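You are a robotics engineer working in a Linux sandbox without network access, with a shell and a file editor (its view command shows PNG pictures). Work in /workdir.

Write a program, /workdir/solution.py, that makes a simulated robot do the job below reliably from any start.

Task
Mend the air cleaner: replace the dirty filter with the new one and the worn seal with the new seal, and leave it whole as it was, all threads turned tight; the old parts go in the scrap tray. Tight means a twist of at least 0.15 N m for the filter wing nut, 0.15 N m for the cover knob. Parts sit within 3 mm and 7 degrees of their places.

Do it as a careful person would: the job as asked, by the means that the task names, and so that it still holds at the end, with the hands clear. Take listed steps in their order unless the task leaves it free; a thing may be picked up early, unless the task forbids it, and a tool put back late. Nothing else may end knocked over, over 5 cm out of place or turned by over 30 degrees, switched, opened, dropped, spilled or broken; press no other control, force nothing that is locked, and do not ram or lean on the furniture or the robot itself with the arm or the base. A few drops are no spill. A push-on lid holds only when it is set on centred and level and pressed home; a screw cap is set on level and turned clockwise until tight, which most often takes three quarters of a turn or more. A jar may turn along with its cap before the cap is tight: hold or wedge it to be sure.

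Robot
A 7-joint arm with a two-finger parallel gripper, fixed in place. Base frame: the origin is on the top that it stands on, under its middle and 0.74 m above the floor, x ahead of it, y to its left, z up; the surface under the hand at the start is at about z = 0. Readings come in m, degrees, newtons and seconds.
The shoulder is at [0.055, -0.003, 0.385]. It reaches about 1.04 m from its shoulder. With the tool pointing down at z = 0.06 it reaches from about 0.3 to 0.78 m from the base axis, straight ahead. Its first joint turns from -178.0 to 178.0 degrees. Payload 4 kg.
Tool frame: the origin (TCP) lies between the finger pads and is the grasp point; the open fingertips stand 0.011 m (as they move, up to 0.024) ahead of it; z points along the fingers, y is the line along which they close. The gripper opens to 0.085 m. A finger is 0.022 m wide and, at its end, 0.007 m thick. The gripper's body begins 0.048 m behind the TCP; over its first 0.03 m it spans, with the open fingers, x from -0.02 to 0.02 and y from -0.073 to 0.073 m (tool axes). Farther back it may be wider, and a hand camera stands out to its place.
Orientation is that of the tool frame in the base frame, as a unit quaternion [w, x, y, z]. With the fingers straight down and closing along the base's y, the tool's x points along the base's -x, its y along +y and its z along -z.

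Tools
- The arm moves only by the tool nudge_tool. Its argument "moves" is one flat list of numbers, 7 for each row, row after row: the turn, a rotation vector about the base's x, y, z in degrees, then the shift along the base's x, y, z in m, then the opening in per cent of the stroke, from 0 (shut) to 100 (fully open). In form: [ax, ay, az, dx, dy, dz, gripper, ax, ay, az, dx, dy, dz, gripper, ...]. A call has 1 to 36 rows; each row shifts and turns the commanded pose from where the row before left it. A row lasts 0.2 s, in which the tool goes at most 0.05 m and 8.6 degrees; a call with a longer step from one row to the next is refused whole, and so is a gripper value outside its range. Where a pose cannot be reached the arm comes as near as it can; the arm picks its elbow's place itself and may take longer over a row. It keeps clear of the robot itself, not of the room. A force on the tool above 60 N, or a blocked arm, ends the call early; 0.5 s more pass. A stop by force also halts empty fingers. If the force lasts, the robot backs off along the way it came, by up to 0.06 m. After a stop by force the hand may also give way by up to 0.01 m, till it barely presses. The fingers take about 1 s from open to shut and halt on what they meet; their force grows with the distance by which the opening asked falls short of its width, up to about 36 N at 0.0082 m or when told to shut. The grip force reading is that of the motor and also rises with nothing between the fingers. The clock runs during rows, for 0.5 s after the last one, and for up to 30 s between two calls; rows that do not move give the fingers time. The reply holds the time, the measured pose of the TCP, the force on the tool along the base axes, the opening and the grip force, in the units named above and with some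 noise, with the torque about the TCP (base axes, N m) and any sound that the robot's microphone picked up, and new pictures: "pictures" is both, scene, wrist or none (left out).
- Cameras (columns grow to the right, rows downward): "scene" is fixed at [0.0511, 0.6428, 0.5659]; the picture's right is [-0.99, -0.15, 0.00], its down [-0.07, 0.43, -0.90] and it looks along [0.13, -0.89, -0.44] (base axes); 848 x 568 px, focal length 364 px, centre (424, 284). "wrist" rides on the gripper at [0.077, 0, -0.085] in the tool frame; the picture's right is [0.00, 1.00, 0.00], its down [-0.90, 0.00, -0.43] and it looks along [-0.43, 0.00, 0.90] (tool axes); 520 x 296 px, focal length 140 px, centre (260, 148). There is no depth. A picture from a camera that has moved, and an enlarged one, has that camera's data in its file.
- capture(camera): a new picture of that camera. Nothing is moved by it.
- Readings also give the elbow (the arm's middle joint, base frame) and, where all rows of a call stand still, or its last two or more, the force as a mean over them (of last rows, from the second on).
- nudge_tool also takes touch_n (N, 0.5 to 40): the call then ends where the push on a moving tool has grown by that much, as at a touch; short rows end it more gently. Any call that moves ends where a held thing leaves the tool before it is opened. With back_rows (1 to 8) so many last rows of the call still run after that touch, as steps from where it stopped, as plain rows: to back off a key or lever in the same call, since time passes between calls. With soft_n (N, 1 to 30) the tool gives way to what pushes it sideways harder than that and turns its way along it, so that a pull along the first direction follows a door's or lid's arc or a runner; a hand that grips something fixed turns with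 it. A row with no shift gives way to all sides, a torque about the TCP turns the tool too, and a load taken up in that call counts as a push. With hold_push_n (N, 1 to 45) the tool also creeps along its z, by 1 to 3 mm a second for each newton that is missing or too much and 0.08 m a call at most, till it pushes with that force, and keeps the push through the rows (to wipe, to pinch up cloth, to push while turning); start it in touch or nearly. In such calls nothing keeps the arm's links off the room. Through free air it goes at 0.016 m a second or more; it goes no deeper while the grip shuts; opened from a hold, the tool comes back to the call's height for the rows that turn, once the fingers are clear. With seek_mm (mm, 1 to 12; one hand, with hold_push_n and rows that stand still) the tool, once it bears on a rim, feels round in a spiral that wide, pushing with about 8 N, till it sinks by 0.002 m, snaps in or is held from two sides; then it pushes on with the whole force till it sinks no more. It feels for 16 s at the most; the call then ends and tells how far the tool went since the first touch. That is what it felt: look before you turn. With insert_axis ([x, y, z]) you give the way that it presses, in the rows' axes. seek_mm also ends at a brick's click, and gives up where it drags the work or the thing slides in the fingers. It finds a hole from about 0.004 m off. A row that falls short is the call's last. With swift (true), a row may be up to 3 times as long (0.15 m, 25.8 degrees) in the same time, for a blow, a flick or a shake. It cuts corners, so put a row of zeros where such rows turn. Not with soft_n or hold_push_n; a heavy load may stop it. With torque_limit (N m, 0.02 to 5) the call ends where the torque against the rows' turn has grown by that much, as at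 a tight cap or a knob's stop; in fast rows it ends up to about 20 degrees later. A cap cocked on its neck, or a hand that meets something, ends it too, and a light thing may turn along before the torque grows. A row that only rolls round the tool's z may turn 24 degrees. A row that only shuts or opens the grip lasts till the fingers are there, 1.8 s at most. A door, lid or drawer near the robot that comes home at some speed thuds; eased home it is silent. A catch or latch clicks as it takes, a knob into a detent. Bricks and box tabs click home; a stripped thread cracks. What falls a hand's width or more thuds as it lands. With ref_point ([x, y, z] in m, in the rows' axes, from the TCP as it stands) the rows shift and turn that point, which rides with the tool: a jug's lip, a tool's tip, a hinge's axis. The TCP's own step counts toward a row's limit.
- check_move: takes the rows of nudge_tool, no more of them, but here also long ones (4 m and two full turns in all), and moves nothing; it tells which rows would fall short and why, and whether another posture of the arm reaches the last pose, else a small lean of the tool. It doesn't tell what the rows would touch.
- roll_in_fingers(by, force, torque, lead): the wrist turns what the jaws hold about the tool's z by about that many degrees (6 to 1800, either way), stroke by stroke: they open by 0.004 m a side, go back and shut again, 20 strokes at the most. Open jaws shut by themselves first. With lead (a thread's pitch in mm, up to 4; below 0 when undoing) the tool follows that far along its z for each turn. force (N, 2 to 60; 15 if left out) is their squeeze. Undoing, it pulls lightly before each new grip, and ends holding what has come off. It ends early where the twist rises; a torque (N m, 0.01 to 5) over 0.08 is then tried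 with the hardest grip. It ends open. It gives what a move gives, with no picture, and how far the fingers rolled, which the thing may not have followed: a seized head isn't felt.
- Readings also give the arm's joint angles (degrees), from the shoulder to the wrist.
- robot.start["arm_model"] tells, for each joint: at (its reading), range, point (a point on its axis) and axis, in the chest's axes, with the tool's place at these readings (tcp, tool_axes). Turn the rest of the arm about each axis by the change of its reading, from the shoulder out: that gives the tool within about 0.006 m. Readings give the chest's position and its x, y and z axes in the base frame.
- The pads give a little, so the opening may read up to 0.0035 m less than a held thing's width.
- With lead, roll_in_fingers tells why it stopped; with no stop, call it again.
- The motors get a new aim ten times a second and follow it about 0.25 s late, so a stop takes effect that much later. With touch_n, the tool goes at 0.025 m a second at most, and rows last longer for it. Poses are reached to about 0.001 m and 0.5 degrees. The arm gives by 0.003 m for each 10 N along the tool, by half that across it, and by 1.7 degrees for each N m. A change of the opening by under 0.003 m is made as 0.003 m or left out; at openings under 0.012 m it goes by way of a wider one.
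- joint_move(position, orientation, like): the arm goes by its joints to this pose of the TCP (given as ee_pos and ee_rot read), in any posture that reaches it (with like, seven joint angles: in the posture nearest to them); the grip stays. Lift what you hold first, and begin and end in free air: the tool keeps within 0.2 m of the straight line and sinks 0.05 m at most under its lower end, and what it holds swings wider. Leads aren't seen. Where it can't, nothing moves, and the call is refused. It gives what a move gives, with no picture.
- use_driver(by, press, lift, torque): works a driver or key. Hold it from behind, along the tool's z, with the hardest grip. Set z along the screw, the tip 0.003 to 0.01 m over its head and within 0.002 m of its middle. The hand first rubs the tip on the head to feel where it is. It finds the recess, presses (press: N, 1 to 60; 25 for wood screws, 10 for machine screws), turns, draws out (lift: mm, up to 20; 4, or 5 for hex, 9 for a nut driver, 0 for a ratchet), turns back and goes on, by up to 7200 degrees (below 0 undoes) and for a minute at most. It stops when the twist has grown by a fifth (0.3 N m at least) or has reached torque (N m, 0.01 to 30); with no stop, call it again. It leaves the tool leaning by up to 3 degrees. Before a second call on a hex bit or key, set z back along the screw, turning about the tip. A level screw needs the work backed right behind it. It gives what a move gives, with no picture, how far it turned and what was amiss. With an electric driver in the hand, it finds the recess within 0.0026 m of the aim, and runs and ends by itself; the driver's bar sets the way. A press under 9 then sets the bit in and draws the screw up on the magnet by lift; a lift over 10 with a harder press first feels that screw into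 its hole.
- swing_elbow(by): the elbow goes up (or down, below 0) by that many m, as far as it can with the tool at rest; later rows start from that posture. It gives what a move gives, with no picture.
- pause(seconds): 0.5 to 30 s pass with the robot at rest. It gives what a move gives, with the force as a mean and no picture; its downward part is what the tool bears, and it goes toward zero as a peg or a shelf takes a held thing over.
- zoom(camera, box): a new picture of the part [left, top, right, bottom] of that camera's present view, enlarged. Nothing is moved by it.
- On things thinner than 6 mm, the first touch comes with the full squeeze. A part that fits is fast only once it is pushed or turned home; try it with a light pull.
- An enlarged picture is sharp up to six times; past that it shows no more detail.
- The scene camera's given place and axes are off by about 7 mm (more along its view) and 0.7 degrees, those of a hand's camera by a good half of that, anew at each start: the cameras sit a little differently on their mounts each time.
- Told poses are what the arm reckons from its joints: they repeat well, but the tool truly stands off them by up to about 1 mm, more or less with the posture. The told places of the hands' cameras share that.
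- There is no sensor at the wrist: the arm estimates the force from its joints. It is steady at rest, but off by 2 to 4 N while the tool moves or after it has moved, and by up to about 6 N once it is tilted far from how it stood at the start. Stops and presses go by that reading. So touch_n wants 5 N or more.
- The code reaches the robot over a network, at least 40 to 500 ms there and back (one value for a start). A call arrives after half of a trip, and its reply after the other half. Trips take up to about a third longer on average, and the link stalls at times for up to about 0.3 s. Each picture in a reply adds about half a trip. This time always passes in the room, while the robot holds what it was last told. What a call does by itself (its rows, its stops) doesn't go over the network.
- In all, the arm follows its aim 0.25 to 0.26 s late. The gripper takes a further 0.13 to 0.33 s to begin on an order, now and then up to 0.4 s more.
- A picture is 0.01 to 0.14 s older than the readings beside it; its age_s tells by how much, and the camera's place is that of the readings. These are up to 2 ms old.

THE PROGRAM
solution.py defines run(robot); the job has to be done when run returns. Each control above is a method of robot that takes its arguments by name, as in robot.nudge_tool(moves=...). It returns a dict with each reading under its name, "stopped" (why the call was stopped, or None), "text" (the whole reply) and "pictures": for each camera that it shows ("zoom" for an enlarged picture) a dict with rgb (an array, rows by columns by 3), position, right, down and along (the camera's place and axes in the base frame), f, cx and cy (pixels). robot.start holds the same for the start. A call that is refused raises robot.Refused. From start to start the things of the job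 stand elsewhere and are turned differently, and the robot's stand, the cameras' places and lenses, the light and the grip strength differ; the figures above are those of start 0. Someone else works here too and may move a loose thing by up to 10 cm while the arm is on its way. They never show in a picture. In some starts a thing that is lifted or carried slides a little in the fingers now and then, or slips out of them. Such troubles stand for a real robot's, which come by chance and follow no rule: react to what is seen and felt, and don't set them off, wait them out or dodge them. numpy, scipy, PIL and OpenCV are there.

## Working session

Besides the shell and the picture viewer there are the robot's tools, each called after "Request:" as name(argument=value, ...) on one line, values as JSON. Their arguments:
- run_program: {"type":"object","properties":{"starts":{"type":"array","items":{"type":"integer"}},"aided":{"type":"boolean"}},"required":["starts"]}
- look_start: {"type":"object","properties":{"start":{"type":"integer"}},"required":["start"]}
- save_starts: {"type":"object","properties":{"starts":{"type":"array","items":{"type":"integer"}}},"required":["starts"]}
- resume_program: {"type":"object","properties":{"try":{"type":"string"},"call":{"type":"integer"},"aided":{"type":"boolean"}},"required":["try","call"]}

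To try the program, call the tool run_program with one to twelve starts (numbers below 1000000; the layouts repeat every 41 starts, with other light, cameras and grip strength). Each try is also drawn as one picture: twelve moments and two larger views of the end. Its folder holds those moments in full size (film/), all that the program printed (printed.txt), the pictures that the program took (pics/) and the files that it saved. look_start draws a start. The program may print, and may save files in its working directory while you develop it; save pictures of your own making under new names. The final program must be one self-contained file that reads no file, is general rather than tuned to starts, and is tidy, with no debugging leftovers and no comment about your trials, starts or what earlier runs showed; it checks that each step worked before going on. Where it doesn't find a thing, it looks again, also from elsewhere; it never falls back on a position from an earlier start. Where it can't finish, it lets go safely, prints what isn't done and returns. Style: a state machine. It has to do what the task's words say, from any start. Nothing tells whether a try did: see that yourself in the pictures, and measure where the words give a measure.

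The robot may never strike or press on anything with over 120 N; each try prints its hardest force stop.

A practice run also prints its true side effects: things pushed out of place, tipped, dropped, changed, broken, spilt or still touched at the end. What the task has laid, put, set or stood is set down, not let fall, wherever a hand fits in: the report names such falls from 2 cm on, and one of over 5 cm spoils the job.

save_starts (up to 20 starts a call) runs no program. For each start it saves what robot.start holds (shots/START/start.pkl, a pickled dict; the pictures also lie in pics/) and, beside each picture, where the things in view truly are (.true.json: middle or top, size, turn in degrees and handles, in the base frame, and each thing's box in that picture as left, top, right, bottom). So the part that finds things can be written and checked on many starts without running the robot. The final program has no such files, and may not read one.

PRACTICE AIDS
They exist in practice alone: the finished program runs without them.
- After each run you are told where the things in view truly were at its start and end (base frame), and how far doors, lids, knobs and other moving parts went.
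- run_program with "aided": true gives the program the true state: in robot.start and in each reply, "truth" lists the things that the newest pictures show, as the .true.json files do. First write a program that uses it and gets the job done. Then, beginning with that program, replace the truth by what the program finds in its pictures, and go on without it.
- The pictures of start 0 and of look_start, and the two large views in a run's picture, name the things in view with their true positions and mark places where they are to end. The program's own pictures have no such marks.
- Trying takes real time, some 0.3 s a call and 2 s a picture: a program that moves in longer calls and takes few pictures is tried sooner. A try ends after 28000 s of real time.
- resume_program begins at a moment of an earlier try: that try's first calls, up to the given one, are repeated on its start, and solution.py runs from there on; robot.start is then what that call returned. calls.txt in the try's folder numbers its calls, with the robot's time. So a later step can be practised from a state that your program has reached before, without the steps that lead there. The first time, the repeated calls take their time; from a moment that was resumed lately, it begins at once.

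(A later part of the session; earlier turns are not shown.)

```bash
cd /workdir && sed -n 1,400p src/f_job.py
```

```text
# ---------------------------------------------------------------------------------------------
# The job
# ---------------------------------------------------------------------------------------------

class Goal(Enum):
    ASIDE = "set aside"
    TRAY = "put in the scrap tray"
    STUD = "fitted"


class State(Enum):
    SURVEY = auto()         # map the bench and find the things
    CHOOSE = auto()         # pick the state that brings the present step on
    UNSCREW = auto()
    LIFT_OFF = auto()       # draw a part off the stud
    PICK_UP = auto()        # take an upright part from the bench
    SET_DOWN = auto()
    FIT = auto()            # put a part on the stud
    PRESS = auto()
    TIGHTEN = auto()
    CHECK = auto()          # look whether the part is where it belongs
    RECOVER = auto()        # after a setback
    FIND = auto()           # look for a part that fell or was moved
    RESCUE = auto()         # take a part that lies tipped, perched or hemmed in
    LAY_ASIDE = auto()      # put it on a free place, as upright as can be
    WITHDRAW = auto()
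    DONE = auto()


STEPS = ((KNOB, Goal.ASIDE), (COVER, Goal.ASIDE), (NUT, Goal.ASIDE),
         (DIRTY_FILTER, Goal.TRAY), (WORN_SEAL, Goal.TRAY),
         (NEW_SEAL, Goal.STUD), (NEW_FILTER, Goal.STUD), (NUT, Goal.STUD), (COVER, Goal.STUD), (KNOB, Goal.STUD))

PATIENCE = 24           # setbacks and rescues that the whole job may have
SURE = 0.42             # share of an outline that a picture has to bear out
PASSING_HEIGHT = 0.165  # nothing of the hand or its load travels lower
SURVEY_HEIGHT = 0.42
LEANS = (-30, 55)       # how far the hand can lean close over the bench
TIGHT = 0.28            # N m: the 0.15 asked for, and the error of the reading
GIVE = 1.7              # degrees that the arm gives for each N m
PRESS_OPENING = 0.02


def righting_lean(grip):
    """The lean of the hand that holds a part most nearly upright, with the tool at `grip` on it."""
    return math.degrees(math.atan2(grip.R[2, 0], -grip.R[2, 2]))


class Job:
    def __init__(self, robot):
        self.arm, self.bench = Arm(robot), Bench()
        self.steps = list(STEPS)
        self.patience, self.trouble = PATIENCE, None
        self.setbacks = 0       # of the present step
        self.grip = None        # the tool's pose in the frame of the part that it holds
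        self.held_width = 0.0
        self.upright_grip = True
        self.last_place = None  # of a part that is lost
        self.wound = 0.0        # how far the part being tightened has been turned

    @property
    def part(self):
        return self.steps[0][0]

    @property
    def goal(self):
        return self.steps[0][1]

    def run(self):
        state = State.SURVEY
        while state is not State.DONE:
            try:
                state = getattr(self, state.name.lower())()
            except (Setback, self.arm.robot.Refused) as trouble:
                self.setbacks, self.patience, self.trouble = self.setbacks + 1, self.patience - 1, trouble
                state = (State.DONE if state is State.WITHDRAW else
                         State.RECOVER if self.patience > 0 else State.WITHDRAW)
        for part, goal in self.steps:
            print(f"Not done: the {part.name} is not {goal.value}.")
        print(f"Stopped by: {self.trouble}" if self.steps else "The air cleaner is mended.")

    def next_step(self):
        self.steps.pop(0)
        self.setbacks, self.wound = 0, 0.0
        return State.CHOOSE

    def lose(self, place):
        """Note that the part is no longer known to be anywhere."""
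        if self.part in self.bench.stack:
            self.bench.stack.remove(self.part)
        self.bench.loose.pop(self.part, None)
        self.grip, self.last_place = None, at_height(place, 0)

    # -- Getting about ------------------------------------------------------------------------

    def bulk(self):
        """Points on the hand and on what it holds, in the tool frame."""
        if self.grip is None:
            return hand_points(self.arm.opening)
        return np.vstack([hand_points(round(self.held_width + 0.015, 3)),
                          self.grip.inverse().apply(envelope(self.part))])

    def lowest(self, hand):
        """How far the hand and its load reach below the TCP."""
        return -(self.bulk() @ hand.R[2]).min()

    def route(self, target):
        """Ways up, across and down towards a tool pose, at the least height that leaves ample room."""
        start, points, solids = self.arm.aim, self.bulk(), self.bench.solids()
        floor = PASSING_HEIGHT + max(self.lowest(start), self.lowest(target))
        routes = []
        for height in floor + np.arange(0, 0.25, 0.04):
            first, last, low = (Pose(at_height(pose.p, max(pose.p[2], z)), pose.R)
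                                for pose, z in ((start, height), (target, height), (target, floor)))
            across = swings(first, last, self.arm.roll)
            cost = max(self.bench.awkwardness(way(s), points, solids)
                       for way in across for s in np.linspace(0, 1, 12 // len(across) + 1))
            routes.append((cost + 4 * height, [straight(start, first), *across, straight(last, low)]))
            if cost < 0.1:
                break
        return min(routes, key=lambda route: route[0])[1]

    def travel(self, target):
        arm = self.arm
        if apart(arm.aim.p, target.p) > 0.02 or np.linalg.norm(turn_between(arm.aim, target)) > 10:
            for way in self.route(target):
                arm.glide(way, FAST if self.grip is None else CARRY)
            arm.raise_elbow()
        arm.settle(target)

    def easiest(self, options):
        """Of (cost, tool pose) options the cheapest that the arm can get to."""
        ranked = sorted((option for option in options if option[0] < Bench.BLOCKED), key=lambda option: option[0])
        for _, hand in ranked[:3] + ranked[3:24:2]:
            if self.arm.can_follow([way(s) for way in self.route(hand) for s in np.linspace(1 / 6, 1, 6)] + [hand]):
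                return hand
        raise Setback("no pose of the hand reaches the place")

    def grasps(self, grip, places, without, yaws=None):
        """(cost, tool pose) for each heading in which the tool can stand at `grip` over one of these places."""
        points, options = self.bulk(), []
        for place in places:
            solids = [solid for solid in self.bench.solids(without) if solid.top > place[2] + 0.011]
            heading = bearing(place)
            for turn in np.arange(-150, 151, 15) if yaws is None else wrap(yaws - heading):
                hand = Pose(place, rot_z(heading + turn)) @ grip
                cost = max(self.bench.awkwardness(hand.moved(UP * lift), points, solids) for lift in (0, 0.05, 0.12))
                options.append((cost + (turn / 150) ** 2 + 0.1 * abs(wrap(hand.yaw - self.arm.aim.yaw)) / 180, hand))
        return options

    def square_to(self, pose):
        """The headings in which the pads lie flat on a part, or None if any will do."""
        return pose.yaw + np.arange(0, 360, self.part.period) if self.part.period else None

    def best_grip(self, source, without, targets, target_without):
        """The grip that suits both taking the part from one place and leaving it at one of the others."""
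        best = None
        for rank, lean in enumerate(self.part.leans):
            grip = grip_on(self.part, lean)
            cost = 0.15 * rank + sum(
                min(cost for cost, _ in self.grasps(grip, places, left_out))
                for places, left_out in (([source], without), (targets, target_without)))
            if best is None or cost < best[0]:
                best = cost, grip
            if cost < 0.15 * (rank + 1):
                break
        return best[1]

    def peek(self, point, distance=0.0):
        """Bring the camera over a point, clear of what the hand holds."""
        points, solids, options = self.bulk(), self.bench.solids(), []
        for lean, turn in itertools.product((0, 15, 30, 45), range(-150, 151, 30)):
            axes = tool_axes(bearing(point) + turn, lean)
            height = max(PASSING_HEIGHT + self.lowest(Pose(point, axes)), distance)
            eye = axes @ (self.arm.seat.p + (0.012 if self.grip and self.part is COVER else -0.01, 0, 0))
            sight = tool_axes(bearing(point) + turn, 0.6 * lean)[:, 2]
            hand = Pose(point + sight * (height + eye[2] - point[2]) / sight[2] - eye, axes)
            options.append((self.bench.awkwardness(hand, points, solids) + lean / 30 + (turn / 150) ** 2, hand))
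        self.travel(self.easiest(options))

    # -- Finding things -----------------------------------------------------------------------

    def overview(self, angle, radius, lean):
        angle = np.clip(angle, -92, 92)
        self.travel(Pose(polar(angle, radius, SURVEY_HEIGHT), tool_axes(angle, lean)))
        return self.arm.look()

    def look_round(self, point):
        """Views of a point's wider surroundings from four sides, and from the scene camera."""
        angle, far = bearing(point), np.clip(apart(point, SHOULDER) + 0.05, 0.52, 0.62)
        return [self.overview(*where) for where in ((angle, 0.36, 10), (angle - 30, 0.42, 15),
                                                    (angle, far, 28), (angle + 30, 0.42, 15))]

    def sweep(self):
        """Views of the whole bench."""
        side = 1 if bearing(self.arm.pose.p) > 0 else -1
        return [self.overview(side * angle, 0.45, 18) for angle in range(90, -91, -30)]

    def calibrate(self, spot):
        """Look at the cover from four sides to learn how the wrist camera sits."""
        views, heading = [], bearing(spot)
        for turn, back, height in ((0, 0, 0.30), (0, 0.11, 0.22), (-90, 0, 0.20), (90, 0, 0.20)):
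            axes = tool_axes(heading + turn)
            self.travel(Pose(at_height(spot, height) - back * axes[:, 0], axes))
            views.append(self.arm.close_up(at_height(spot, 0.09), 0.075))
        seat, place, sure = calibrate_seat(views, self.arm.seat, spot)
        if sure < SURE:
            raise Setback("the cover does not look as it should")
        self.arm.seat, self.bench.stud = seat, at_height(place, 0)

    def chart(self, views, scene):
        """Find the new parts and the tray in these views and map the rest.  True if all were found."""
        bench = self.bench
        bench.loose, bench.tray = {}, None
        for view in views:
            view.reseat(self.arm.seat)
        bench.chart_bare(views)
        scores = []
        for part in (NEW_SEAL, NEW_FILTER):
            place, score = bench.spot(part, views + [scene])
            bench.loose[part] = Pose(place)
            scores.append(score)
        bench.tray, score = tray_match([bench.mask(view) for view in views], Grid((0.25, 0), (0.9, 1.05), 0.008))
        for view in views:
            view.reseat(self.arm.seat)
        bench.chart_room(views)
        return min(scores) > 0.4 and score > 0.55

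    def look_down_on(self, point):
        self.peek(point, 0.32)
        return [self.hide_load(self.arm.close_up(point, 0.25))]

    def search(self, part, near):
        """Yield ever less likely places of a part that is not where it was, looking further afield."""
        rejected = [pose.p for other, pose in self.bench.loose.items() if other.hue == part.hue]
        for around, look in ((near, lambda: self.look_down_on(near)), (None, lambda: self.look_round(near)),
                             (None, self.sweep)):
            views = look()
            for _ in range(3):
                place, score = self.bench.spot(part, views, around, rejected)
                if score > 0.2:
                    yield place
                    rejected.append(place)

    def measure_stud(self):
        """Measure where the cleaner stands, from where the hand is.  Returns the view, or None."""
        bench = self.bench
        for within in (0.02, 0.004):
            view = self.hide_load(self.arm.close_up(at_height(bench.stud, 0.06), 0.07))
            if COVER in bench.stack:
                pose, sure = measure_standing(view, COVER, at_height(bench.stud, COVER.seat), within)
            else:
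                pose, sure = measure_standing(view, PAN, bench.stud, within)
            if sure < SURE:
                return None
            shift, bench.stud = apart(pose.p, bench.stud), at_height(pose.p, 0)
            if shift < 0.008:
                return view
            self.peek(bench.stud)
        return None

    def sight_stud(self):
        """Go and see exactly where the cleaner stands, following it if it was moved."""
        shown = COVER if COVER in self.bench.stack else PAN
        last = self.bench.stud
        for place in itertools.chain([last], self.search(shown, last)):
            self.bench.stud = at_height(place, 0)
            self.peek(self.bench.stud)
            view = self.measure_stud()
            if view:
                return view
        self.bench.stud = last
        raise Setback("the air cleaner is not to be found")

    def on_stud(self, view):
        """The pose of the part if this view shows it on the stud, seated or resting loosely."""
        part, stud = self.part, self.bench.stud
        pose, sure = max((measure_standing(view, part, at_height(stud, level), 0.004)
                          for level in {part.seat, part.seat + part.free_run}),
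                         key=lambda found: found[1] + 0.1 * (found[0].p[2] == part.seat))
        return pose if sure > SURE and apart(pose.p, stud) < 0.006 else None

    def sight_fitted(self):
        pose = self.on_stud(self.sight_stud())
        if pose is None:
            self.lose(self.bench.stud)
            raise Setback(f"the {self.part.name} is not to be seen on the cleaner")
        return pose

    def sight_fallen(self, place):
        """Go and see how the part lies near this place.  Returns its pose, or None."""
        part = self.part
        for _ in range(2):
            self.peek(place)
            levels = self.bench.supports(part, place)
            view = self.arm.close_up(at_height(place, np.mean(levels)), part.radius + 0.04)
            pose, sure = measure_fallen(view, part, [at_height(place, level) for level in levels], 0.025)
            middle = pose.apply(UP * part.height / 2)
            if sure < SURE / 2 or apart(middle, place) < 0.012:
                break
            place = at_height(middle, 0)
        return pose if sure > SURE else None

    def sight_tray(self):
        bench = self.bench
        self.peek(bench.tray.p, 0.25)
        for attempt in range(3):
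            views = [self.arm.look()] if attempt == 0 else self.look_round(bench.tray.p)
            for view in views:
                self.hide_load(bench.mask(view, (Goal.TRAY, DIRTY_FILTER, WORN_SEAL)))
            pose, score = tray_match(views, Grid(bench.tray.p, 0.25, 0.004), bench.tray.p)
            if score > 0.55 and apart(pose.p, bench.tray.p) < 0.12:
                bench.tray = pose
                return
        raise Setback("the scrap tray is not to be found")

    def hide_load(self, view):
        if self.grip is not None:
            view.hide((view.hand @ self.grip.inverse()).apply(envelope(self.part) * 1.1))
        return view

    def holding(self):
        return self.grip is not None and self.arm.width > max(self.held_width - 0.004, self.part.squeeze + 0.001)

    def check_hold(self):
        """Make sure that the part is in the fingers, and note how it sits there."""
        part, expected = self.part, self.grip.inverse()
        view = self.arm.close_up(self.arm.pose.apply(expected.apply(UP * part.height * 0.7)), part.radius + 0.015)
        held, sure = measure_held(view, part, expected)
        if not self.holding() or sure < SURE / 2:
            raise Setback(f"the {part.name} does not sit in the fingers")
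        if sure > SURE:
            axes = tool_axes(0, righting_lean(held.inverse()))
            self.grip = Pose(-axes @ held.p, axes)

    # -- Handling -----------------------------------------------------------------------------

    def held_at(self, place, yaw=None):
        """The tool pose that holds the part upright with its underside at this place."""
        return Pose(place, rot_z(self.arm.aim.yaw if yaw is None else yaw)) @ self.grip

    def underside(self):
        return (self.arm.pose @ self.grip.inverse()).p

    def reach_down(self, hand, clear, slack=0.003):
        """Lower the open hand round a part, feeling its way from `clear` above the pose on."""
        self.arm.settle(hand.moved(UP * clear))
        if self.arm.feel(hand, 0.005) and self.arm.pose.p[2] > hand.p[2] + slack:
            raise Setback(f"the fingers are stopped on their way round the {self.part.name}")

    def close_on(self, grip, slack=0.007):
        arm, part = self.arm, self.part
        arm.grip(part.squeeze)
        if arm.width < part.squeeze + 0.001 or abs(arm.width - part.grip_width) > slack:
            raise Setback(f"the fingers missed the {part.name}")
        self.grip, self.held_width = grip, arm.width

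    def open_hand(self, spare=0.02):
        self.arm.grip(self.part.grip_width + spare + (0.01 if self.part is NUT else 0))
        self.grip = None

    def rise(self, height=PASSING_HEIGHT):
        lift = height + self.lowest(self.arm.aim) - self.arm.aim.p[2]
        if lift > 0:
            self.arm.go(self.arm.aim.moved(UP * lift), CARRY if self.grip is None else GENTLE)

    def stroke_middle(self):
        """The heading about which the hand has most room for half turns on the stud."""
        part, stud = self.part, self.bench.stud
        points, solids = hand_points(0.05), self.bench.solids((PAN,))

        def cost(turn):
            hands = [Pose(at_height(stud, part.seat), rot_z(bearing(stud) + turn + swing)) @ grip_on(part, 0)
                     for swing in range(-90, 91, 30)]
            return max(self.bench.awkwardness(hand, points, solids) for hand in hands) + (turn / 100) ** 2

        return bearing(stud) + min(range(-60, 61, 15), key=cost)

    def take_thread(self, middle):
        """Grip the nut or the knob on the stud, at a heading within the strokes' range."""
        part, grip = self.part, grip_on(self.part, 0)
        self.open_hand()
        pose = self.sight_fitted()
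        yaw = middle if part is NUT else middle + (68 if self.goal is Goal.STUD else -68)
        hand = Pose(at_height(self.bench.stud, part.seat), rot_z(yaw + wrap(pose.yaw - yaw, part.period))) @ grip
        self.travel(Pose(at_height(hand.p, PASSING_HEIGHT + 0.025), hand.R))
        self.reach_down(hand, 0.025)
        self.close_on(grip)

    def wind(self, angle, level, pace=15, pull=0.0, **guard):
        """Roll the hand about the stud and follow the thread, from the part's underside at `level` on.

        A gripped part draws the hand towards the stud's true axis, which the next stroke then uses.
        """
        arm, bench, grip = self.arm, self.bench, self.grip or grip_on(self.part, 0)
        climb = self.part.lead * angle / 360 if self.grip else 0
        poses = [Pose(at_height(bench.stud, level + share * climb), rot_z(arm.aim.yaw + share * angle)) @ grip
                 for share in np.linspace(0, 1, math.ceil(abs(angle) / pace) + 1)]
```

```bash
cd /workdir && sed -n 400,760p src/f_job.py
```

```text
                 for share in np.linspace(0, 1, math.ceil(abs(angle) / pace) + 1)]
        if pull:
            poses += [poses[-1].moved(UP * pull * share) for share in (0.4, 0.8, 1)]
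        stopped = arm.follow(poses, **guard)
        if self.grip and not stopped:
            bench.stud = bench.stud + 0.4 * at_height(arm.pose.p - arm.aim.p, 0)
        return stopped

    def comes_free(self, angle, level, pace=15):
        """Make a stroke, then pull lightly.  True if the thread does not hold the part."""
        before = self.arm.pose.p[2]
        self.wind(angle, level, pace, pull=0.003 + max(0, self.underside()[2] - level))
        return self.arm.pose.p[2] > before + self.part.lead * angle / 360 + 0.0018

    def snug(self):
        """Turn on bit by bit while the twist rises, then let go.  Returns the twist that was reached."""
        arm, relaxed = self.arm, self.arm.twist
        for _ in range(4):
            self.wind(-6, self.underside()[2], 3)
            if arm.twist - relaxed > TIGHT + 0.1:
                break
        twist, yaw = arm.twist, arm.pose.yaw
        self.open_hand()
        return (twist - arm.twist + wrap(yaw - arm.pose.yaw) / GIVE) / 2

    def destinations(self):
        """Where the part may go next, and what need not be avoided there."""
        if self.goal is Goal.STUD:
            return [at_height(self.bench.stud, self.part.seat)], (self.part, PAN)
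        if self.goal is Goal.TRAY:
            return self.bench.tray_places(self.part), (self.part,)
        return self.bench.parking(self.part), (self.part,)

    # -- The states ---------------------------------------------------------------------------

    def survey(self):
        arm, bench = self.arm, self.bench
        arm.grip(STROKE)
        arm.go(Pose(at_height(arm.aim.p, SURVEY_HEIGHT), arm.aim.R), FAST)
        views = self.sweep() if self.setbacks else [self.overview(bearing(arm.aim.p), 0.4, 12)]
        scene = arm.look_from_scene()
        views += self.look_round(bench.spot(COVER, views + [scene])[0])
        spot, score = bench.spot(COVER, views)
        if score < 0.5:
            raise Setback("the air cleaner is not to be found")
        bench.stud = at_height(spot, 0)
        self.calibrate(spot)
        if not self.chart(views, scene) and not self.chart(views + self.sweep(), arm.look_from_scene()):
            raise Setback("the new parts and the tray are not all to be found")
        return State.CHOOSE

    def choose(self):
        bench = self.bench
        if not self.steps or self.patience <= 0:
            return State.WITHDRAW
        part, goal = self.steps[0]
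        if part in bench.stack and goal is Goal.STUD:
            return State.TIGHTEN if part.lead else State.CHECK if part is NEW_SEAL else State.PRESS
        if part in bench.stack:
            return State.UNSCREW if part.lead else State.LIFT_OFF
        if part not in bench.loose:
            return State.FIND
        if (goal is Goal.ASIDE and bench.stands_free(part)) or (goal is Goal.TRAY and bench.lies_in_tray(part)):
            return self.next_step()
        return State.PICK_UP if bench.stands_free(part) else State.RESCUE

    def unscrew(self):
        arm, part, middle = self.arm, self.part, self.stroke_middle()
        self.take_thread(middle)
        level, stroke = part.seat, 90 - wrap(arm.aim.yaw - middle)
        for _ in range(22):
            if self.comes_free(stroke, level):
                return State.LIFT_OFF
            self.open_hand()
            level, stroke = min(level + part.lead * stroke / 360, part.seat + part.free_run + 0.001), 180
            self.wind(-stroke, level)
            self.close_on(grip_on(part, 0))
        raise Setback(f"the {part.name} does not come off")

    def lift_off(self):
        arm, part, bench = self.arm, self.part, self.bench
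        if self.grip is None:
            self.open_hand()
            level = self.sight_fitted().p[2]
            seat = at_height(bench.stud, level)
            grip = self.best_grip(seat, (PAN,), *self.destinations())
            hand = self.easiest(self.grasps(grip, [seat], (PAN,)))
            self.travel(Pose(at_height(hand.p, PASSING_HEIGHT + self.lowest(hand)), hand.R))
            self.reach_down(hand, part.height - part.grip_level + 0.008)
            self.close_on(grip)
        start = arm.aim
        if (arm.feel(self.held_at(at_height(bench.stud, self.underside()[2] + 0.012)), 0.002, 40 if part.squeeze else 8)
                or arm.feel(self.held_at(at_height(bench.stud, PASSING_HEIGHT)), 0.005, 10)):
            arm.feel(start, SLOW)
            raise Setback(f"the {part.name} catches on the stud")
        bench.stack.remove(part)
        self.check_hold()
        return State.SET_DOWN

    def pick_up(self):
        arm, part, bench = self.arm, self.part, self.bench
        self.open_hand(0.025)
        for _ in range(3):
            pose = bench.loose[part]
            grip = self.best_grip(pose.p, (part,), *self.destinations())
            options = self.grasps(grip, [pose.p], (part,), self.square_to(pose))
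            if min(cost for cost, _ in options) >= Bench.BLOCKED or self.setbacks % 4 == 3:
                return State.RESCUE
            hand = self.easiest(options)
            self.travel(hand.moved(UP * (part.height - part.grip_level + 0.05)))
            found, sure = measure_standing(arm.close_up(pose.p + UP * part.height / 2, part.radius + 0.03),
                                           part, at_height(pose.p, 0), 0.025)
            if sure < SURE:
                break
            bench.loose[part] = found
            turn = wrap(found.yaw - hand.yaw, part.period) if part.period else 0
            if apart(found.p, pose.p) < 0.012 and abs(turn) < 25:
                self.reach_down(Pose(found.p, rot_z(hand.yaw + turn)) @ grip, part.height - part.grip_level + 0.008)
                self.close_on(grip)
                del bench.loose[part]
                arm.go(arm.aim.moved(UP * 0.02), GENTLE)
                self.check_hold()
                return State.FIT if self.goal is Goal.STUD else State.SET_DOWN
        raise Setback(f"the {part.name} is not where it was")

    def free_place(self):
        """A place on the bench for the part, which has just been seen to be free."""
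        bench, part, rejected = self.bench, self.part, []
        for _ in range(5):
            place = bench.parking(part, rejected)[0]
            self.peek(place)
            view = self.hide_load(bench.mask(self.arm.look()))
            patch = Grid(place, part.radius + 0.03, 0.004)
            pixels, inside = view.project(patch.points()), patch.distance(place) < part.radius + 0.03
            if sample(view.bench_top(), pixels)[inside].sum() > 0.9 * sample(view.clear, pixels)[inside].sum():
                return place
            rejected.append(place)
        raise Setback(f"there is no room for the {part.name}")

    def set_down(self):
        arm, part = self.arm, self.part
        if self.goal is Goal.TRAY:
            self.sight_tray()
        places = self.bench.tray_places(part) if self.goal is Goal.TRAY else [self.free_place()]
        hand = self.easiest(self.grasps(self.grip, places, (part,)))
        place = (hand @ self.grip.inverse()).p
        self.travel(hand.moved(UP * 0.04))
        self.check_hold()
        arm.settle(self.held_at(place + UP * 0.03))
        if not arm.feel(self.held_at(place + UP * 0.004), 0.004):
            arm.go(self.held_at(place - UP * 0.0015), CREEP, touch_n=5)
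        if self.underside()[2] > place[2] + 0.006:
            raise Setback(f"something is in the way of the {part.name}")
        self.open_hand(0.014)
        self.bench.loose[part] = Pose(place, rot_z(arm.aim.yaw))
        arm.go(arm.aim.moved(UP * (part.height - part.grip_level + 0.05)), CARRY)
        return State.CHECK

    def fit(self):
        arm, part, bench = self.arm, self.part, self.bench
        self.sight_stud()
        seat = at_height(bench.stud, part.seat)
        yaw = self.stroke_middle() + 90 if part.lead else self.easiest(self.grasps(self.grip, [seat], (PAN,))).yaw
        self.travel(self.held_at(at_height(seat, PASSING_HEIGHT), yaw))
        self.check_hold()
        arm.settle(self.held_at(at_height(seat, STUD_TIP + 0.004)))
        rest = seat + UP * part.free_run
        slack = 0.008 if part is NEW_SEAL else 0.0015 if part.lead else 0.003
        for _ in range(2):
            if not arm.feel(self.held_at(rest + UP * 0.003), SLOW) and part is not NEW_SEAL:
                arm.feel(self.held_at(rest - UP * 0.003), CREEP, 5)
            if self.underside()[2] < rest[2] + slack or part is NEW_SEAL:
                break
            arm.seek()
            rest = at_height(self.underside(), rest[2])
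        if self.underside()[2] > rest[2] + max(slack, 0.004):
            raise Setback(f"the {part.name} does not go on")
        if part.lead:
            bench.stud = at_height(self.underside(), 0)
            if self.comes_free(-180, self.underside()[2] - 0.001, 7.5):
                raise Setback(f"the thread of the {part.name} does not take")
            self.wound = 180
        bench.stack.append(part)
        self.open_hand(0.02 if part.lead else 0.014)
        if part.lead:
            self.wind(180, part.seat)
            self.close_on(grip_on(part, 0))
        return State.CHOOSE

    def press(self):
        """Push the filter or the cover home with the fingertips; the filter takes the seal with it, level."""
        arm, part, stud = self.arm, self.part, self.bench.stud
        self.rise()
        if self.setbacks:
            self.sight_fitted()
        tips = Pose(at_height(self.bench.stud, part.seat + part.height + fingertip(PRESS_OPENING)),
                    tool_axes(self.stroke_middle()))
        self.travel(Pose(at_height(tips.p, PASSING_HEIGHT + self.lowest(tips)), tips.R))
        arm.grip(PRESS_OPENING)
        arm.settle(tips.moved(UP * (part.free_run + 0.01)))
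        for depth in (0.004, 0.009, 0.013, 0.017) if part.free_run else (0.003,):
            arm.go(tips.moved(-UP * depth), CREEP)
            height = arm.pose.p[2] - tips.p[2]
            arm.let_up(tips.moved(UP * (max(height, 0) + 0.003)))
            if height < 0.001:
                break
        if abs(height) > 0.0015:
            raise Setback(f"the {part.name} does not go home")
        return State.CHECK

    def tighten(self):
        arm, part, middle = self.arm, self.part, self.stroke_middle()
        if self.grip is None:
            self.take_thread(middle)
        thread = 360 * part.free_run / part.lead
        for _ in range(24):
            before = wrap(arm.aim.yaw - middle)
            pace = 15 if 0 < self.wound < thread - 540 else 7.5
            stopped = self.wind(-before - 90, part.seat + 0.0003, pace, torque_limit=TIGHT)
            twist = self.snug() if stopped or pace < 15 else 0
            after = wrap(arm.aim.yaw - middle)
            self.wound += before - after
            if twist > TIGHT:
                if self.wound < 0.6 * thread:
                    raise Setback(f"the {part.name} binds before it is down")
                return State.CHECK
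            if self.grip:
                self.open_hand()
            self.wind(180 if after < -75 else 0, part.seat)
            self.close_on(grip_on(part, 0))
        raise Setback(f"the {part.name} does not get tight")

    def check(self):
        arm, part, bench = self.arm, self.part, self.bench
        if self.goal is Goal.STUD:
            self.rise()
            self.sight_fitted()
            return self.next_step()
        place = bench.loose[part].p
        pose, sure = measure_standing(arm.close_up(place + UP * part.height / 2, part.radius + 0.02), part, place, 0.01)
        if sure < SURE:
            raise Setback(f"the {part.name} is not where it was set down")
        bench.loose[part] = pose
        return State.CHOOSE

    def recover(self):
        part, bench = self.part, self.bench
        if bench.tray is None:
            return State.SURVEY
        if self.holding() and part not in bench.stack:
            self.rise()
            if self.setbacks % 3 == 0 or abs(self.grip.R[2, 1]) > 0.1 or not self.upright_grip:
                return State.LAY_ASIDE
            return State.FIT if self.goal is Goal.STUD else State.SET_DOWN
        if self.grip is not None and not self.holding():
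            self.lose(self.underside())
        elif part in bench.loose:
            self.lose(bench.loose[part].p)
        self.open_hand(0.03)
        self.rise()
        if part in bench.stack and self.goal is Goal.STUD and self.setbacks % 3 == 0:
            again = [(NEW_SEAL, Goal.ASIDE), (NEW_SEAL, Goal.STUD)] if part is NEW_FILTER else []
            self.steps[:0] = [(part, Goal.ASIDE), *again]
        return State.CHOOSE

    def find(self):
        part, bench, near = self.part, self.bench, self.last_place
        if apart(near, bench.stud) < PAN.radius:
            self.peek(bench.stud)
            if self.on_stud(self.arm.close_up(at_height(bench.stud, 0.06), 0.07)):
                bench.stack.append(part)
                return State.CHOOSE
        for place in self.search(part, near):
            pose = self.sight_fallen(place)
            if pose is None:
                continue
            if pose.tilt < 8 and apart(pose.p, bench.stud) < 0.004:
                bench.stack.append(part)
            else:
                bench.loose[part] = pose
            return State.CHOOSE
        self.patience -= PATIENCE // 4
        raise Setback(f"the {part.name} is not to be found")

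    def rescue(self):
        arm, part, bench = self.arm, self.part, self.bench
        pose, self.patience = bench.loose[part], self.patience - 1
        middle, axis = pose.apply(waist(part)), pose.R[:, 2]
        floor = max(0.0, pose.apply(np.vstack(whole(part).pieces))[:, 2].min())
        on_side = 25 < pose.tilt < 155
        yaws = math.degrees(math.atan2(axis[1], axis[0])) + np.array([0, 180]) if on_side else \
            self.square_to(pose) if part is NUT else None
        width = 2 * part.radius if part is NUT and on_side else part.grip_width
        arm.grip(width + 0.022)
        reach = round(middle[2] - floor, 3)
        low = max(0.0015, reach - 0.014) if on_side else part.grip_level if pose.tilt < 90 else 0.002
        options = []
        for lean in (-30, -15, 0, 15, 30, 45, 55):
            for cost, hand in self.grasps(pinch(width, low, reach + 0.008, lean), [at_height(middle, floor)],
                                          (part,), yaws):
                wanted = righting_lean(pose.inverse() @ hand)
                left = abs(wanted - np.clip(wanted, *LEANS)) - max(10, pose.tilt - 80)
                options.append((cost + (max(0, left) / 12) ** 2 + (lean / 60) ** 2, hand))
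        if min(cost for cost, _ in options) >= Bench.BLOCKED:
            return self.clear_way(middle)
        hand = self.easiest(options)
        self.travel(hand.moved(UP * (part.height + 0.02)))
        self.reach_down(hand, part.height + 0.01, 0.008)
        self.close_on(pose.inverse() @ arm.pose, part.grip_width - 0.005 if part is not NUT else 0.024)
        del bench.loose[part]
        self.upright_grip = False
        if arm.feel(arm.aim.moved(UP * 0.03), SLOW, 10):
            raise Setback(f"the {part.name} is stuck")
        return State.LAY_ASIDE

    def clear_way(self, place):
        """Move aside the loose part that stands nearest to a place."""
        bench = self.bench
        gaps = {other: apart(pose.p, place) - other.radius for other, pose in bench.loose.items()
                if other is not self.part and bench.stands_free(other)}
        if not gaps or min(gaps.values()) > 0.07:
            raise Setback(f"there is no room to take the {self.part.name}")
        self.steps.insert(0, (min(gaps, key=gaps.get), Goal.ASIDE))
        return State.RESCUE

    def lay_aside(self):
        arm, part = self.arm, self.part
        place = self.free_place()
        hand = Pose(np.zeros(3), tool_axes(0, np.clip(righting_lean(self.grip), *LEANS)))
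        middle = (hand @ self.grip.inverse()).apply(UP * part.height / 2)
        hand = self.easiest(self.grasps(hand.moved(at_height(-middle, self.lowest(hand))), [place], (part,)))
        self.travel(hand.moved(UP * 0.035))
        arm.feel(hand.moved(-UP * 0.012), 0.002)
        arm.grip(self.held_width + 0.02)
        self.lose(place)
        self.upright_grip = True
        self.rise()
        return State.CHOOSE

    def withdraw(self):
        arm = self.arm
        if self.holding() and self.part not in self.bench.stack:
            try:
                self.lay_aside()
            except (Setback, arm.robot.Refused):
                with contextlib.suppress(Setback):
                    arm.feel(Pose(at_height(arm.aim.p, 0), arm.aim.R), SLOW)
        if self.steps:
            arm.grip(STROKE)
        self.grip = None
        self.rise(0.3)
        return State.DONE


def run(robot):
    Job(robot).run()
```

```bash
cd /workdir && cat dev/wrap.py; cat dev/x_drop.py; cat dev/exp.sh lg.sh; ls dev runs
```

```text
# ============================ development wrapper (not in the final program) ============================
import os, time, pickle, traceback
np.set_printoptions(precision=4, suppress=True, linewidth=220)
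_LOG = open("log.txt", "w"); _S = dict(t=0, n=0, k=0, job=None, truth={})
def _log(*a):
    print("%6.1f #%d" % (_S["t"], _S["n"]), *a, file=_LOG, flush=True)
_NAMES = {"knob": "cover knob", "cover": "air cleaner cover", "wing nut": "filter wing nut", "dirty filter": "dirty filter", "worn seal": "worn seal", "new seal": "new seal", "new filter": "new filter", "base": "air cleaner base"}
def _mm(p): return "[" + " ".join("%.1f" % (v * 1e3) for v in p) + "]"
class _Spy:
    def __init__(s, r):
        s.r = r; s.start = dict(r.start); s.Refused = r.Refused; _S["t"] = r.start.get("time", 0)
        if "wrist" not in s.start.get("pictures", {}): s.start["pictures"] = r.capture(camera="wrist")["pictures"]
    def __getattr__(s, name):
        def call(**k):
            _S["n"] += 1
            try: rep = getattr(s.r, name)(**k)
            except s.r.Refused as e:
                _S["n"] -= 0; _log("  REFUSED", name, e); raise
            _S["t"] = rep.get("time", _S["t"])
            for t in rep.get("truth", []): _S["truth"][t["name"]] = t
            if "ee_pos" in rep and name != "check_move" and name != "capture":
                w, *xyz = rep["ee_rot"]; P = Pose(np.array(rep["ee_pos"]), Rotation.from_quat([*xyz, w]).as_matrix())
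                opts = {a: b for a, b in k.items() if a != "moves"}
                extra = [a[:30] for a in rep if "reach" in a]
                _log("  .", name[:5], len(k.get("moves", [])) // 7, opts or "", _mm(P.p), "yaw %.1f lean %.1f" % (P.yaw, lean_of(P)),
                     "F", [round(f, 1) for f in rep["force"]], "T", rep["torque"][2], "w %.1f ff %.0f" % (rep["width"] * 1e3, rep["finger_force"]), "j3567", *[int(rep["joint angles"][k]) for k in (2, 4, 5, 6)],
                     (rep["stopped"] or "")[:110], *extra, rep.get("sound", ""), *[a + ":" + str(b)[:80] for a, b in rep.items() if "sound" in a or "heard" in a])
                if "seek_mm" in k or "left the tool" in (rep["stopped"] or ""): _log("   text", rep["text"][:900].replace("\n", " | "))
            elif name == "check_move" and "would fall short" in rep: _log("  . check", str(rep["would fall short"])[:160])
            return rep
        return call
def _shot(view, part, pose, text):
    im = view.rgb[..., ::-1].clip(0, 255).astype(np.uint8).copy()
    m = view.clear < .5; im[m] = im[m] // 2 + np.uint8([50, 0, 0])
    for u in view.project(pose.apply(outline(view, part, pose)[0])):
        cv2.circle(im, tuple(int(x) for x in np.clip((u - .5) * 16, -1e6, 1e6)), 12, (0, 255, 0), -1, cv2.LINE_AA, 4)
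    cv2.putText(im, text, (3, 14), 0, .45, (0, 255, 255), 1, cv2.LINE_AA)
    cv2.imwrite("m%04d_%d.jpg" % (_S["n"], _S["k"] % 10), im); _S["k"] += 1
_ms, _mh, _tm = measure_standing, measure_held, tray_match
def measure_standing(view, part, near, within):
    pose, sure = _ms(view, part, near, within)
    txt = "%s %s d%s yaw %.0f sure %.2f" % (part.name, _mm(pose.p), _mm((pose.p - near)[:2]), pose.yaw, sure)
    t = _S["truth"].get(_NAMES[part.name])
    if t and "centre" in t: txt += " TRUE %s tilt %s" % (_mm(np.array(t["centre"]) - pose.p - UP * (part.height if part is not PAN else .137) / 2), t.get("tilt"))
    _log(" M", txt); _shot(view, part, pose, "#%d " % _S["n"] + txt); return pose, sure
def measure_held(view, part, expected):
    pose, sure = _mh(view, part, expected)
    txt = "held %s d%s pitch %.1f sure %.2f" % (part.name, _mm(pose.p - expected.p), np.degrees(np.cross(expected.R[:, 2], pose.R[:, 2])[1]), sure)
    t = _S["truth"].get(_NAMES[part.name])
    if t and "centre" in t: txt += " TRUE %s tilt %s" % (_mm(view.hand.inverse().apply(np.array(t["centre"])) - expected.apply(UP * part.height / 2)), t.get("tilt"))
    _log(" M", txt); _shot(view, part, view.hand @ pose, "#%d " % _S["n"] + txt); return pose, sure
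def tray_match(views, grid, last=None):
    pose, sc = _tm(views, grid, last); _log(" M tray", _mm(pose.p), "yaw %.0f score %.2f" % (pose.yaw, sc)); return pose, sc
def _hook(cls, name, after):
    f = getattr(cls, name)
    def g(self, *a, **k):
        r = f(self, *a, **k); after(self, r, *a, **k); return r
    setattr(cls, name, g)
_hook(Bench, "spot", lambda s, r, part, *a, **k: _log(" M spot", part.name, _mm(r[0]), "%.2f" % r[1]))
_hook(Job, "calibrate", lambda s, r, *a: _log(" M mount", s.arm.seat.p, _mm(s.bench.stud)))
_hook(Job, "easiest", lambda s, r, o: _log(" P", _mm(r.p), "rel %.0f lean %.0f cost %.2f" % (wrap(r.yaw - bearing(r.p)), lean_of(r), min(c for c, h in o if h is r))))
def _state(name):
    f = getattr(Job, name)
    def g(self):
        _log("STATE", name, self.part.name if self.steps else ""); t0 = time.process_time()
        if name == "choose" and os.environ.get("X") is None:
            pickle.dump(dict(bench={k: v for k, v in vars(self.bench).items() if k in ("stud",)}, tray=(self.bench.tray.p, self.bench.tray.R), loose={p.name: (q.p, q.R) for p, q in self.bench.loose.items()},
                 stack=[p.name for p in self.bench.stack], mount=self.arm.seat.p, steps=len(self.steps), n=_S["n"], opening=self.arm.opening), open("state_%d.pkl" % _S["n"], "wb"))
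            if len(self.steps) == 10: np.savez_compressed("maps.npz", bare=self.bench.bare, room=self.bench.room.astype(np.float16))
        try: return f(self)
        except Exception as e:
            _log("SETBACK", name, type(e).__name__, str(e)[:200])
            if name != "recover": print("SETBACK t%.0f #%d" % (_S["t"], _S["n"]), name, str(e)[:110])
            if not isinstance(e, Setback): _log(traceback.format_exc())
            if _S["truth"] and self.steps and name != "recover":
                self.arm.robot.capture(camera="scene"); self.arm.robot.capture(camera="wrist"); t = _S["truth"].get(_NAMES[self.part.name], {})
                _log("   truth", t.get("centre"), t.get("tilt"), t.get("foot_top_z"), "stud", _mm(self.bench.stud))
            raise
    setattr(Job, name, g)
for _s in State:
    if _s is not State.DONE: _state(_s.name.lower())
def run(robot):
    job = Job(_Spy(robot))
    if RESUME:
        d = pickle.load(open(RESUME, "rb")); m = np.load(os.path.dirname(RESUME) + "/maps.npz"); P = {p.name: p for p, _ in STEPS}
        b = job.bench; b.stud = d["bench"]["stud"]; b.tray = Pose(*d["tray"]); b.loose = {P[n]: Pose(*v) for n, v in d["loose"].items()}
        b.stack = [P[n] for n in d["stack"]]; b.bare = m["bare"]; b.room = m["room"].astype(float); job.arm.mount = d["mount"]; job.steps = job.steps[10 - d["steps"]:]
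        job.arm.opening = d["opening"]; _S["n"] = d["n"]; Job.survey = lambda s: State.CHOOSE
    import io, contextlib
    buf = io.StringIO()
    with contextlib.redirect_stdout(buf): job.run()
    lines = buf.getvalue().splitlines(); sb = [l for l in lines if l.startswith("SETBACK")]
    print("\n".join([l[8:] for l in sb[:3]] + ([] if len(sb) <= 3 else ["... %d setbacks" % len(sb)]) + [l for l in lines if l.startswith("Not done")][:1] + lines[-1:]))
def _load(robot, path):
    job = Job(_Spy(robot))
    d = pickle.load(open(path, "rb")); m = np.load(os.path.dirname(path) + "/maps.npz"); P = {p.name: p for p, _ in STEPS}
    b = job.bench; b.stud = d["bench"]["stud"]; b.tray = Pose(*d["tray"]); b.loose = {P[n]: Pose(*v) for n, v in d["loose"].items()}
    b.stack = [P[n] for n in d["stack"]]; b.bare = m["bare"]; b.room = m["room"].astype(float); job.arm.mount = d["mount"]; job.steps = job.steps[10 - d["steps"]:]
    job.arm.opening = d["opening"]; return job
Part.__repr__ = lambda s: s.name
def run(robot):
    job = _load(robot, "/workdir/runs/035_start15/state_213.pkl"); arm, bench = job.arm, job.bench
    def truth(part):
        arm.robot.capture(camera="scene"); t = _S["truth"].get(_NAMES[part.name]); arm.robot.capture(camera="wrist"); t = _S["truth"].get(_NAMES[part.name]); return t
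    # grip force against draw-in
    for part in (KNOB, COVER):
        job.steps = [(part, Goal.ASIDE)]
        job.open_hand(0.025); p = bench.loose[part]; grip = grip_on(part, 0)
        hand = Pose(p.p, rot_z(bearing(p.p) + (wrap(p.yaw - bearing(p.p), 45) if part is KNOB else 0))) @ grip
        job.travel(hand.moved(UP * 0.05))
        for short in (0.03, 0.007, 0.006, 0.005, 0.004, 0.003):
            arm.settle(hand); arm.grip(part.grip_width - short); z0 = arm.pose.p[2]; ff = arm.reading["finger_force"]; w = arm.width
            arm.go(hand.moved(UP * 0.02), GENTLE); t = truth(part)
            print(part.name, "short", short, "ff", ff, "w", w, "rise %.1f" % ((t["centre"][2] - part.height / 2 - (arm.pose.p[2] - hand.p[2])) * 1e3), t.get("tilt"))
            arm.settle(hand.moved(UP * 0.001)); job.open_hand()
        job.rise()
    for part in (KNOB, NUT, NEW_SEAL, NEW_FILTER):
        job.steps = [(part, Goal.ASIDE)]
        for k in range(3):
            try:
                job.grip = None; job.pick_up()
                place = bench.parking(part)[0]
                hand = job.held_at(at_height(place, PASSING_HEIGHT)); d = rot_z(70 * k + 40)[:, 0]
                job.travel(hand.moved(-d * 0.08))
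                poses = [hand.moved(d * (-0.08 + 0.02 * i)) for i in range(1, 9)]
                moves, end = arm.rows(poses)
                for i in range(1, 8): moves[7 * i + 6] = 100
                arm.opening = STROKE; arm.reading = arm.robot.nudge_tool(moves=moves); arm.aim = arm.pose; job.grip = None
                arm.reading = arm.robot.pause(seconds=3); t = truth(part)
                print(part.name, "drop at", _mm(place), "->", t["centre"], "tilt", t.get("tilt"))
                if t.get("tilt", 0) > 10 and t.get("tilt", 0) < 170: break
                bench.loose[part] = Pose(at_height(t["centre"], 0))
            except Setback as e:
                print("setback", e); job.grip = None; job.open_hand(); job.rise(); break
#!/bin/bash
# exp.sh file.py : solution.py = sources + wrapper + experiment (which defines run)
cd /workdir
cat src/a_base.py src/b_parts.py src/c_vision.py src/d_bench.py src/e_arm.py src/f_job.py dev/wrap.py > solution.py
echo "RESUME = ''" >> solution.py
cat $1 >> solution.py
#!/bin/bash
# lg.sh run from to
awk -v a=$2 -v b=$3 '{n=substr($2,2)+0; if(n>=a && n<=b) print}' /workdir/runs/$1/log.txt | sed -e 's/stopped in row/row/; s/the force on the tool changed by as much as was asked.*/TOUCH/; s/out of reach, approached as fa/oor/; s/  */ /g; s/touch_n/tn/' | sed -e 's/ \. nudge/ n/; s/j3567/j/; s/torque_limit/tl/; s/the torque grew.*/TORQUE/' | cut -c1-170
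dev:
cal0.py
cal1.py
chroma.py
exp.sh
exp1.py
lay.py
lib1.py
meas.py
mk.sh
prof.py
src_v1
src_v2
t_fit.py
t_knob.py
t_nut.py
t_nut2.py
t_sur.py
top.py
vis0.py
vis1.py
wrap.py
x_drop.py
x_flip.py
x_press.py
x_press2.py
x_seat.py
xlib.py

runs:
004_start2
005_start2
006_start2
007_start2
008_start2
009_start2
010_start2
011_start2
012_start2
013_start2
014_start2
015_start2
016_start0
016_start1
016_start14
016_start26
016_start3
016_start30
016_start32
016_start36
016_start38
016_start6
016_start8
016_start9
017_start2
018_start14
019_start17
019_start2
019_start28
019_start3
019_start31
019_start8
020_start8
021_start2
022_start2
023_start2
024_start15
024_start2
024_start5
025_start11
025_start15
025_start2
025_start20
025_start5
025_start7
026_start20
027_start20
028_start20
029_start20
030_start20
031_start20
032_start11
033_start11
034_start11
035_start10
035_start11
035_start15
035_start2
035_start20
035_start4
035_start5
035_start7
036_start15
037_start11
037_start15
038_start11
038_start15
```

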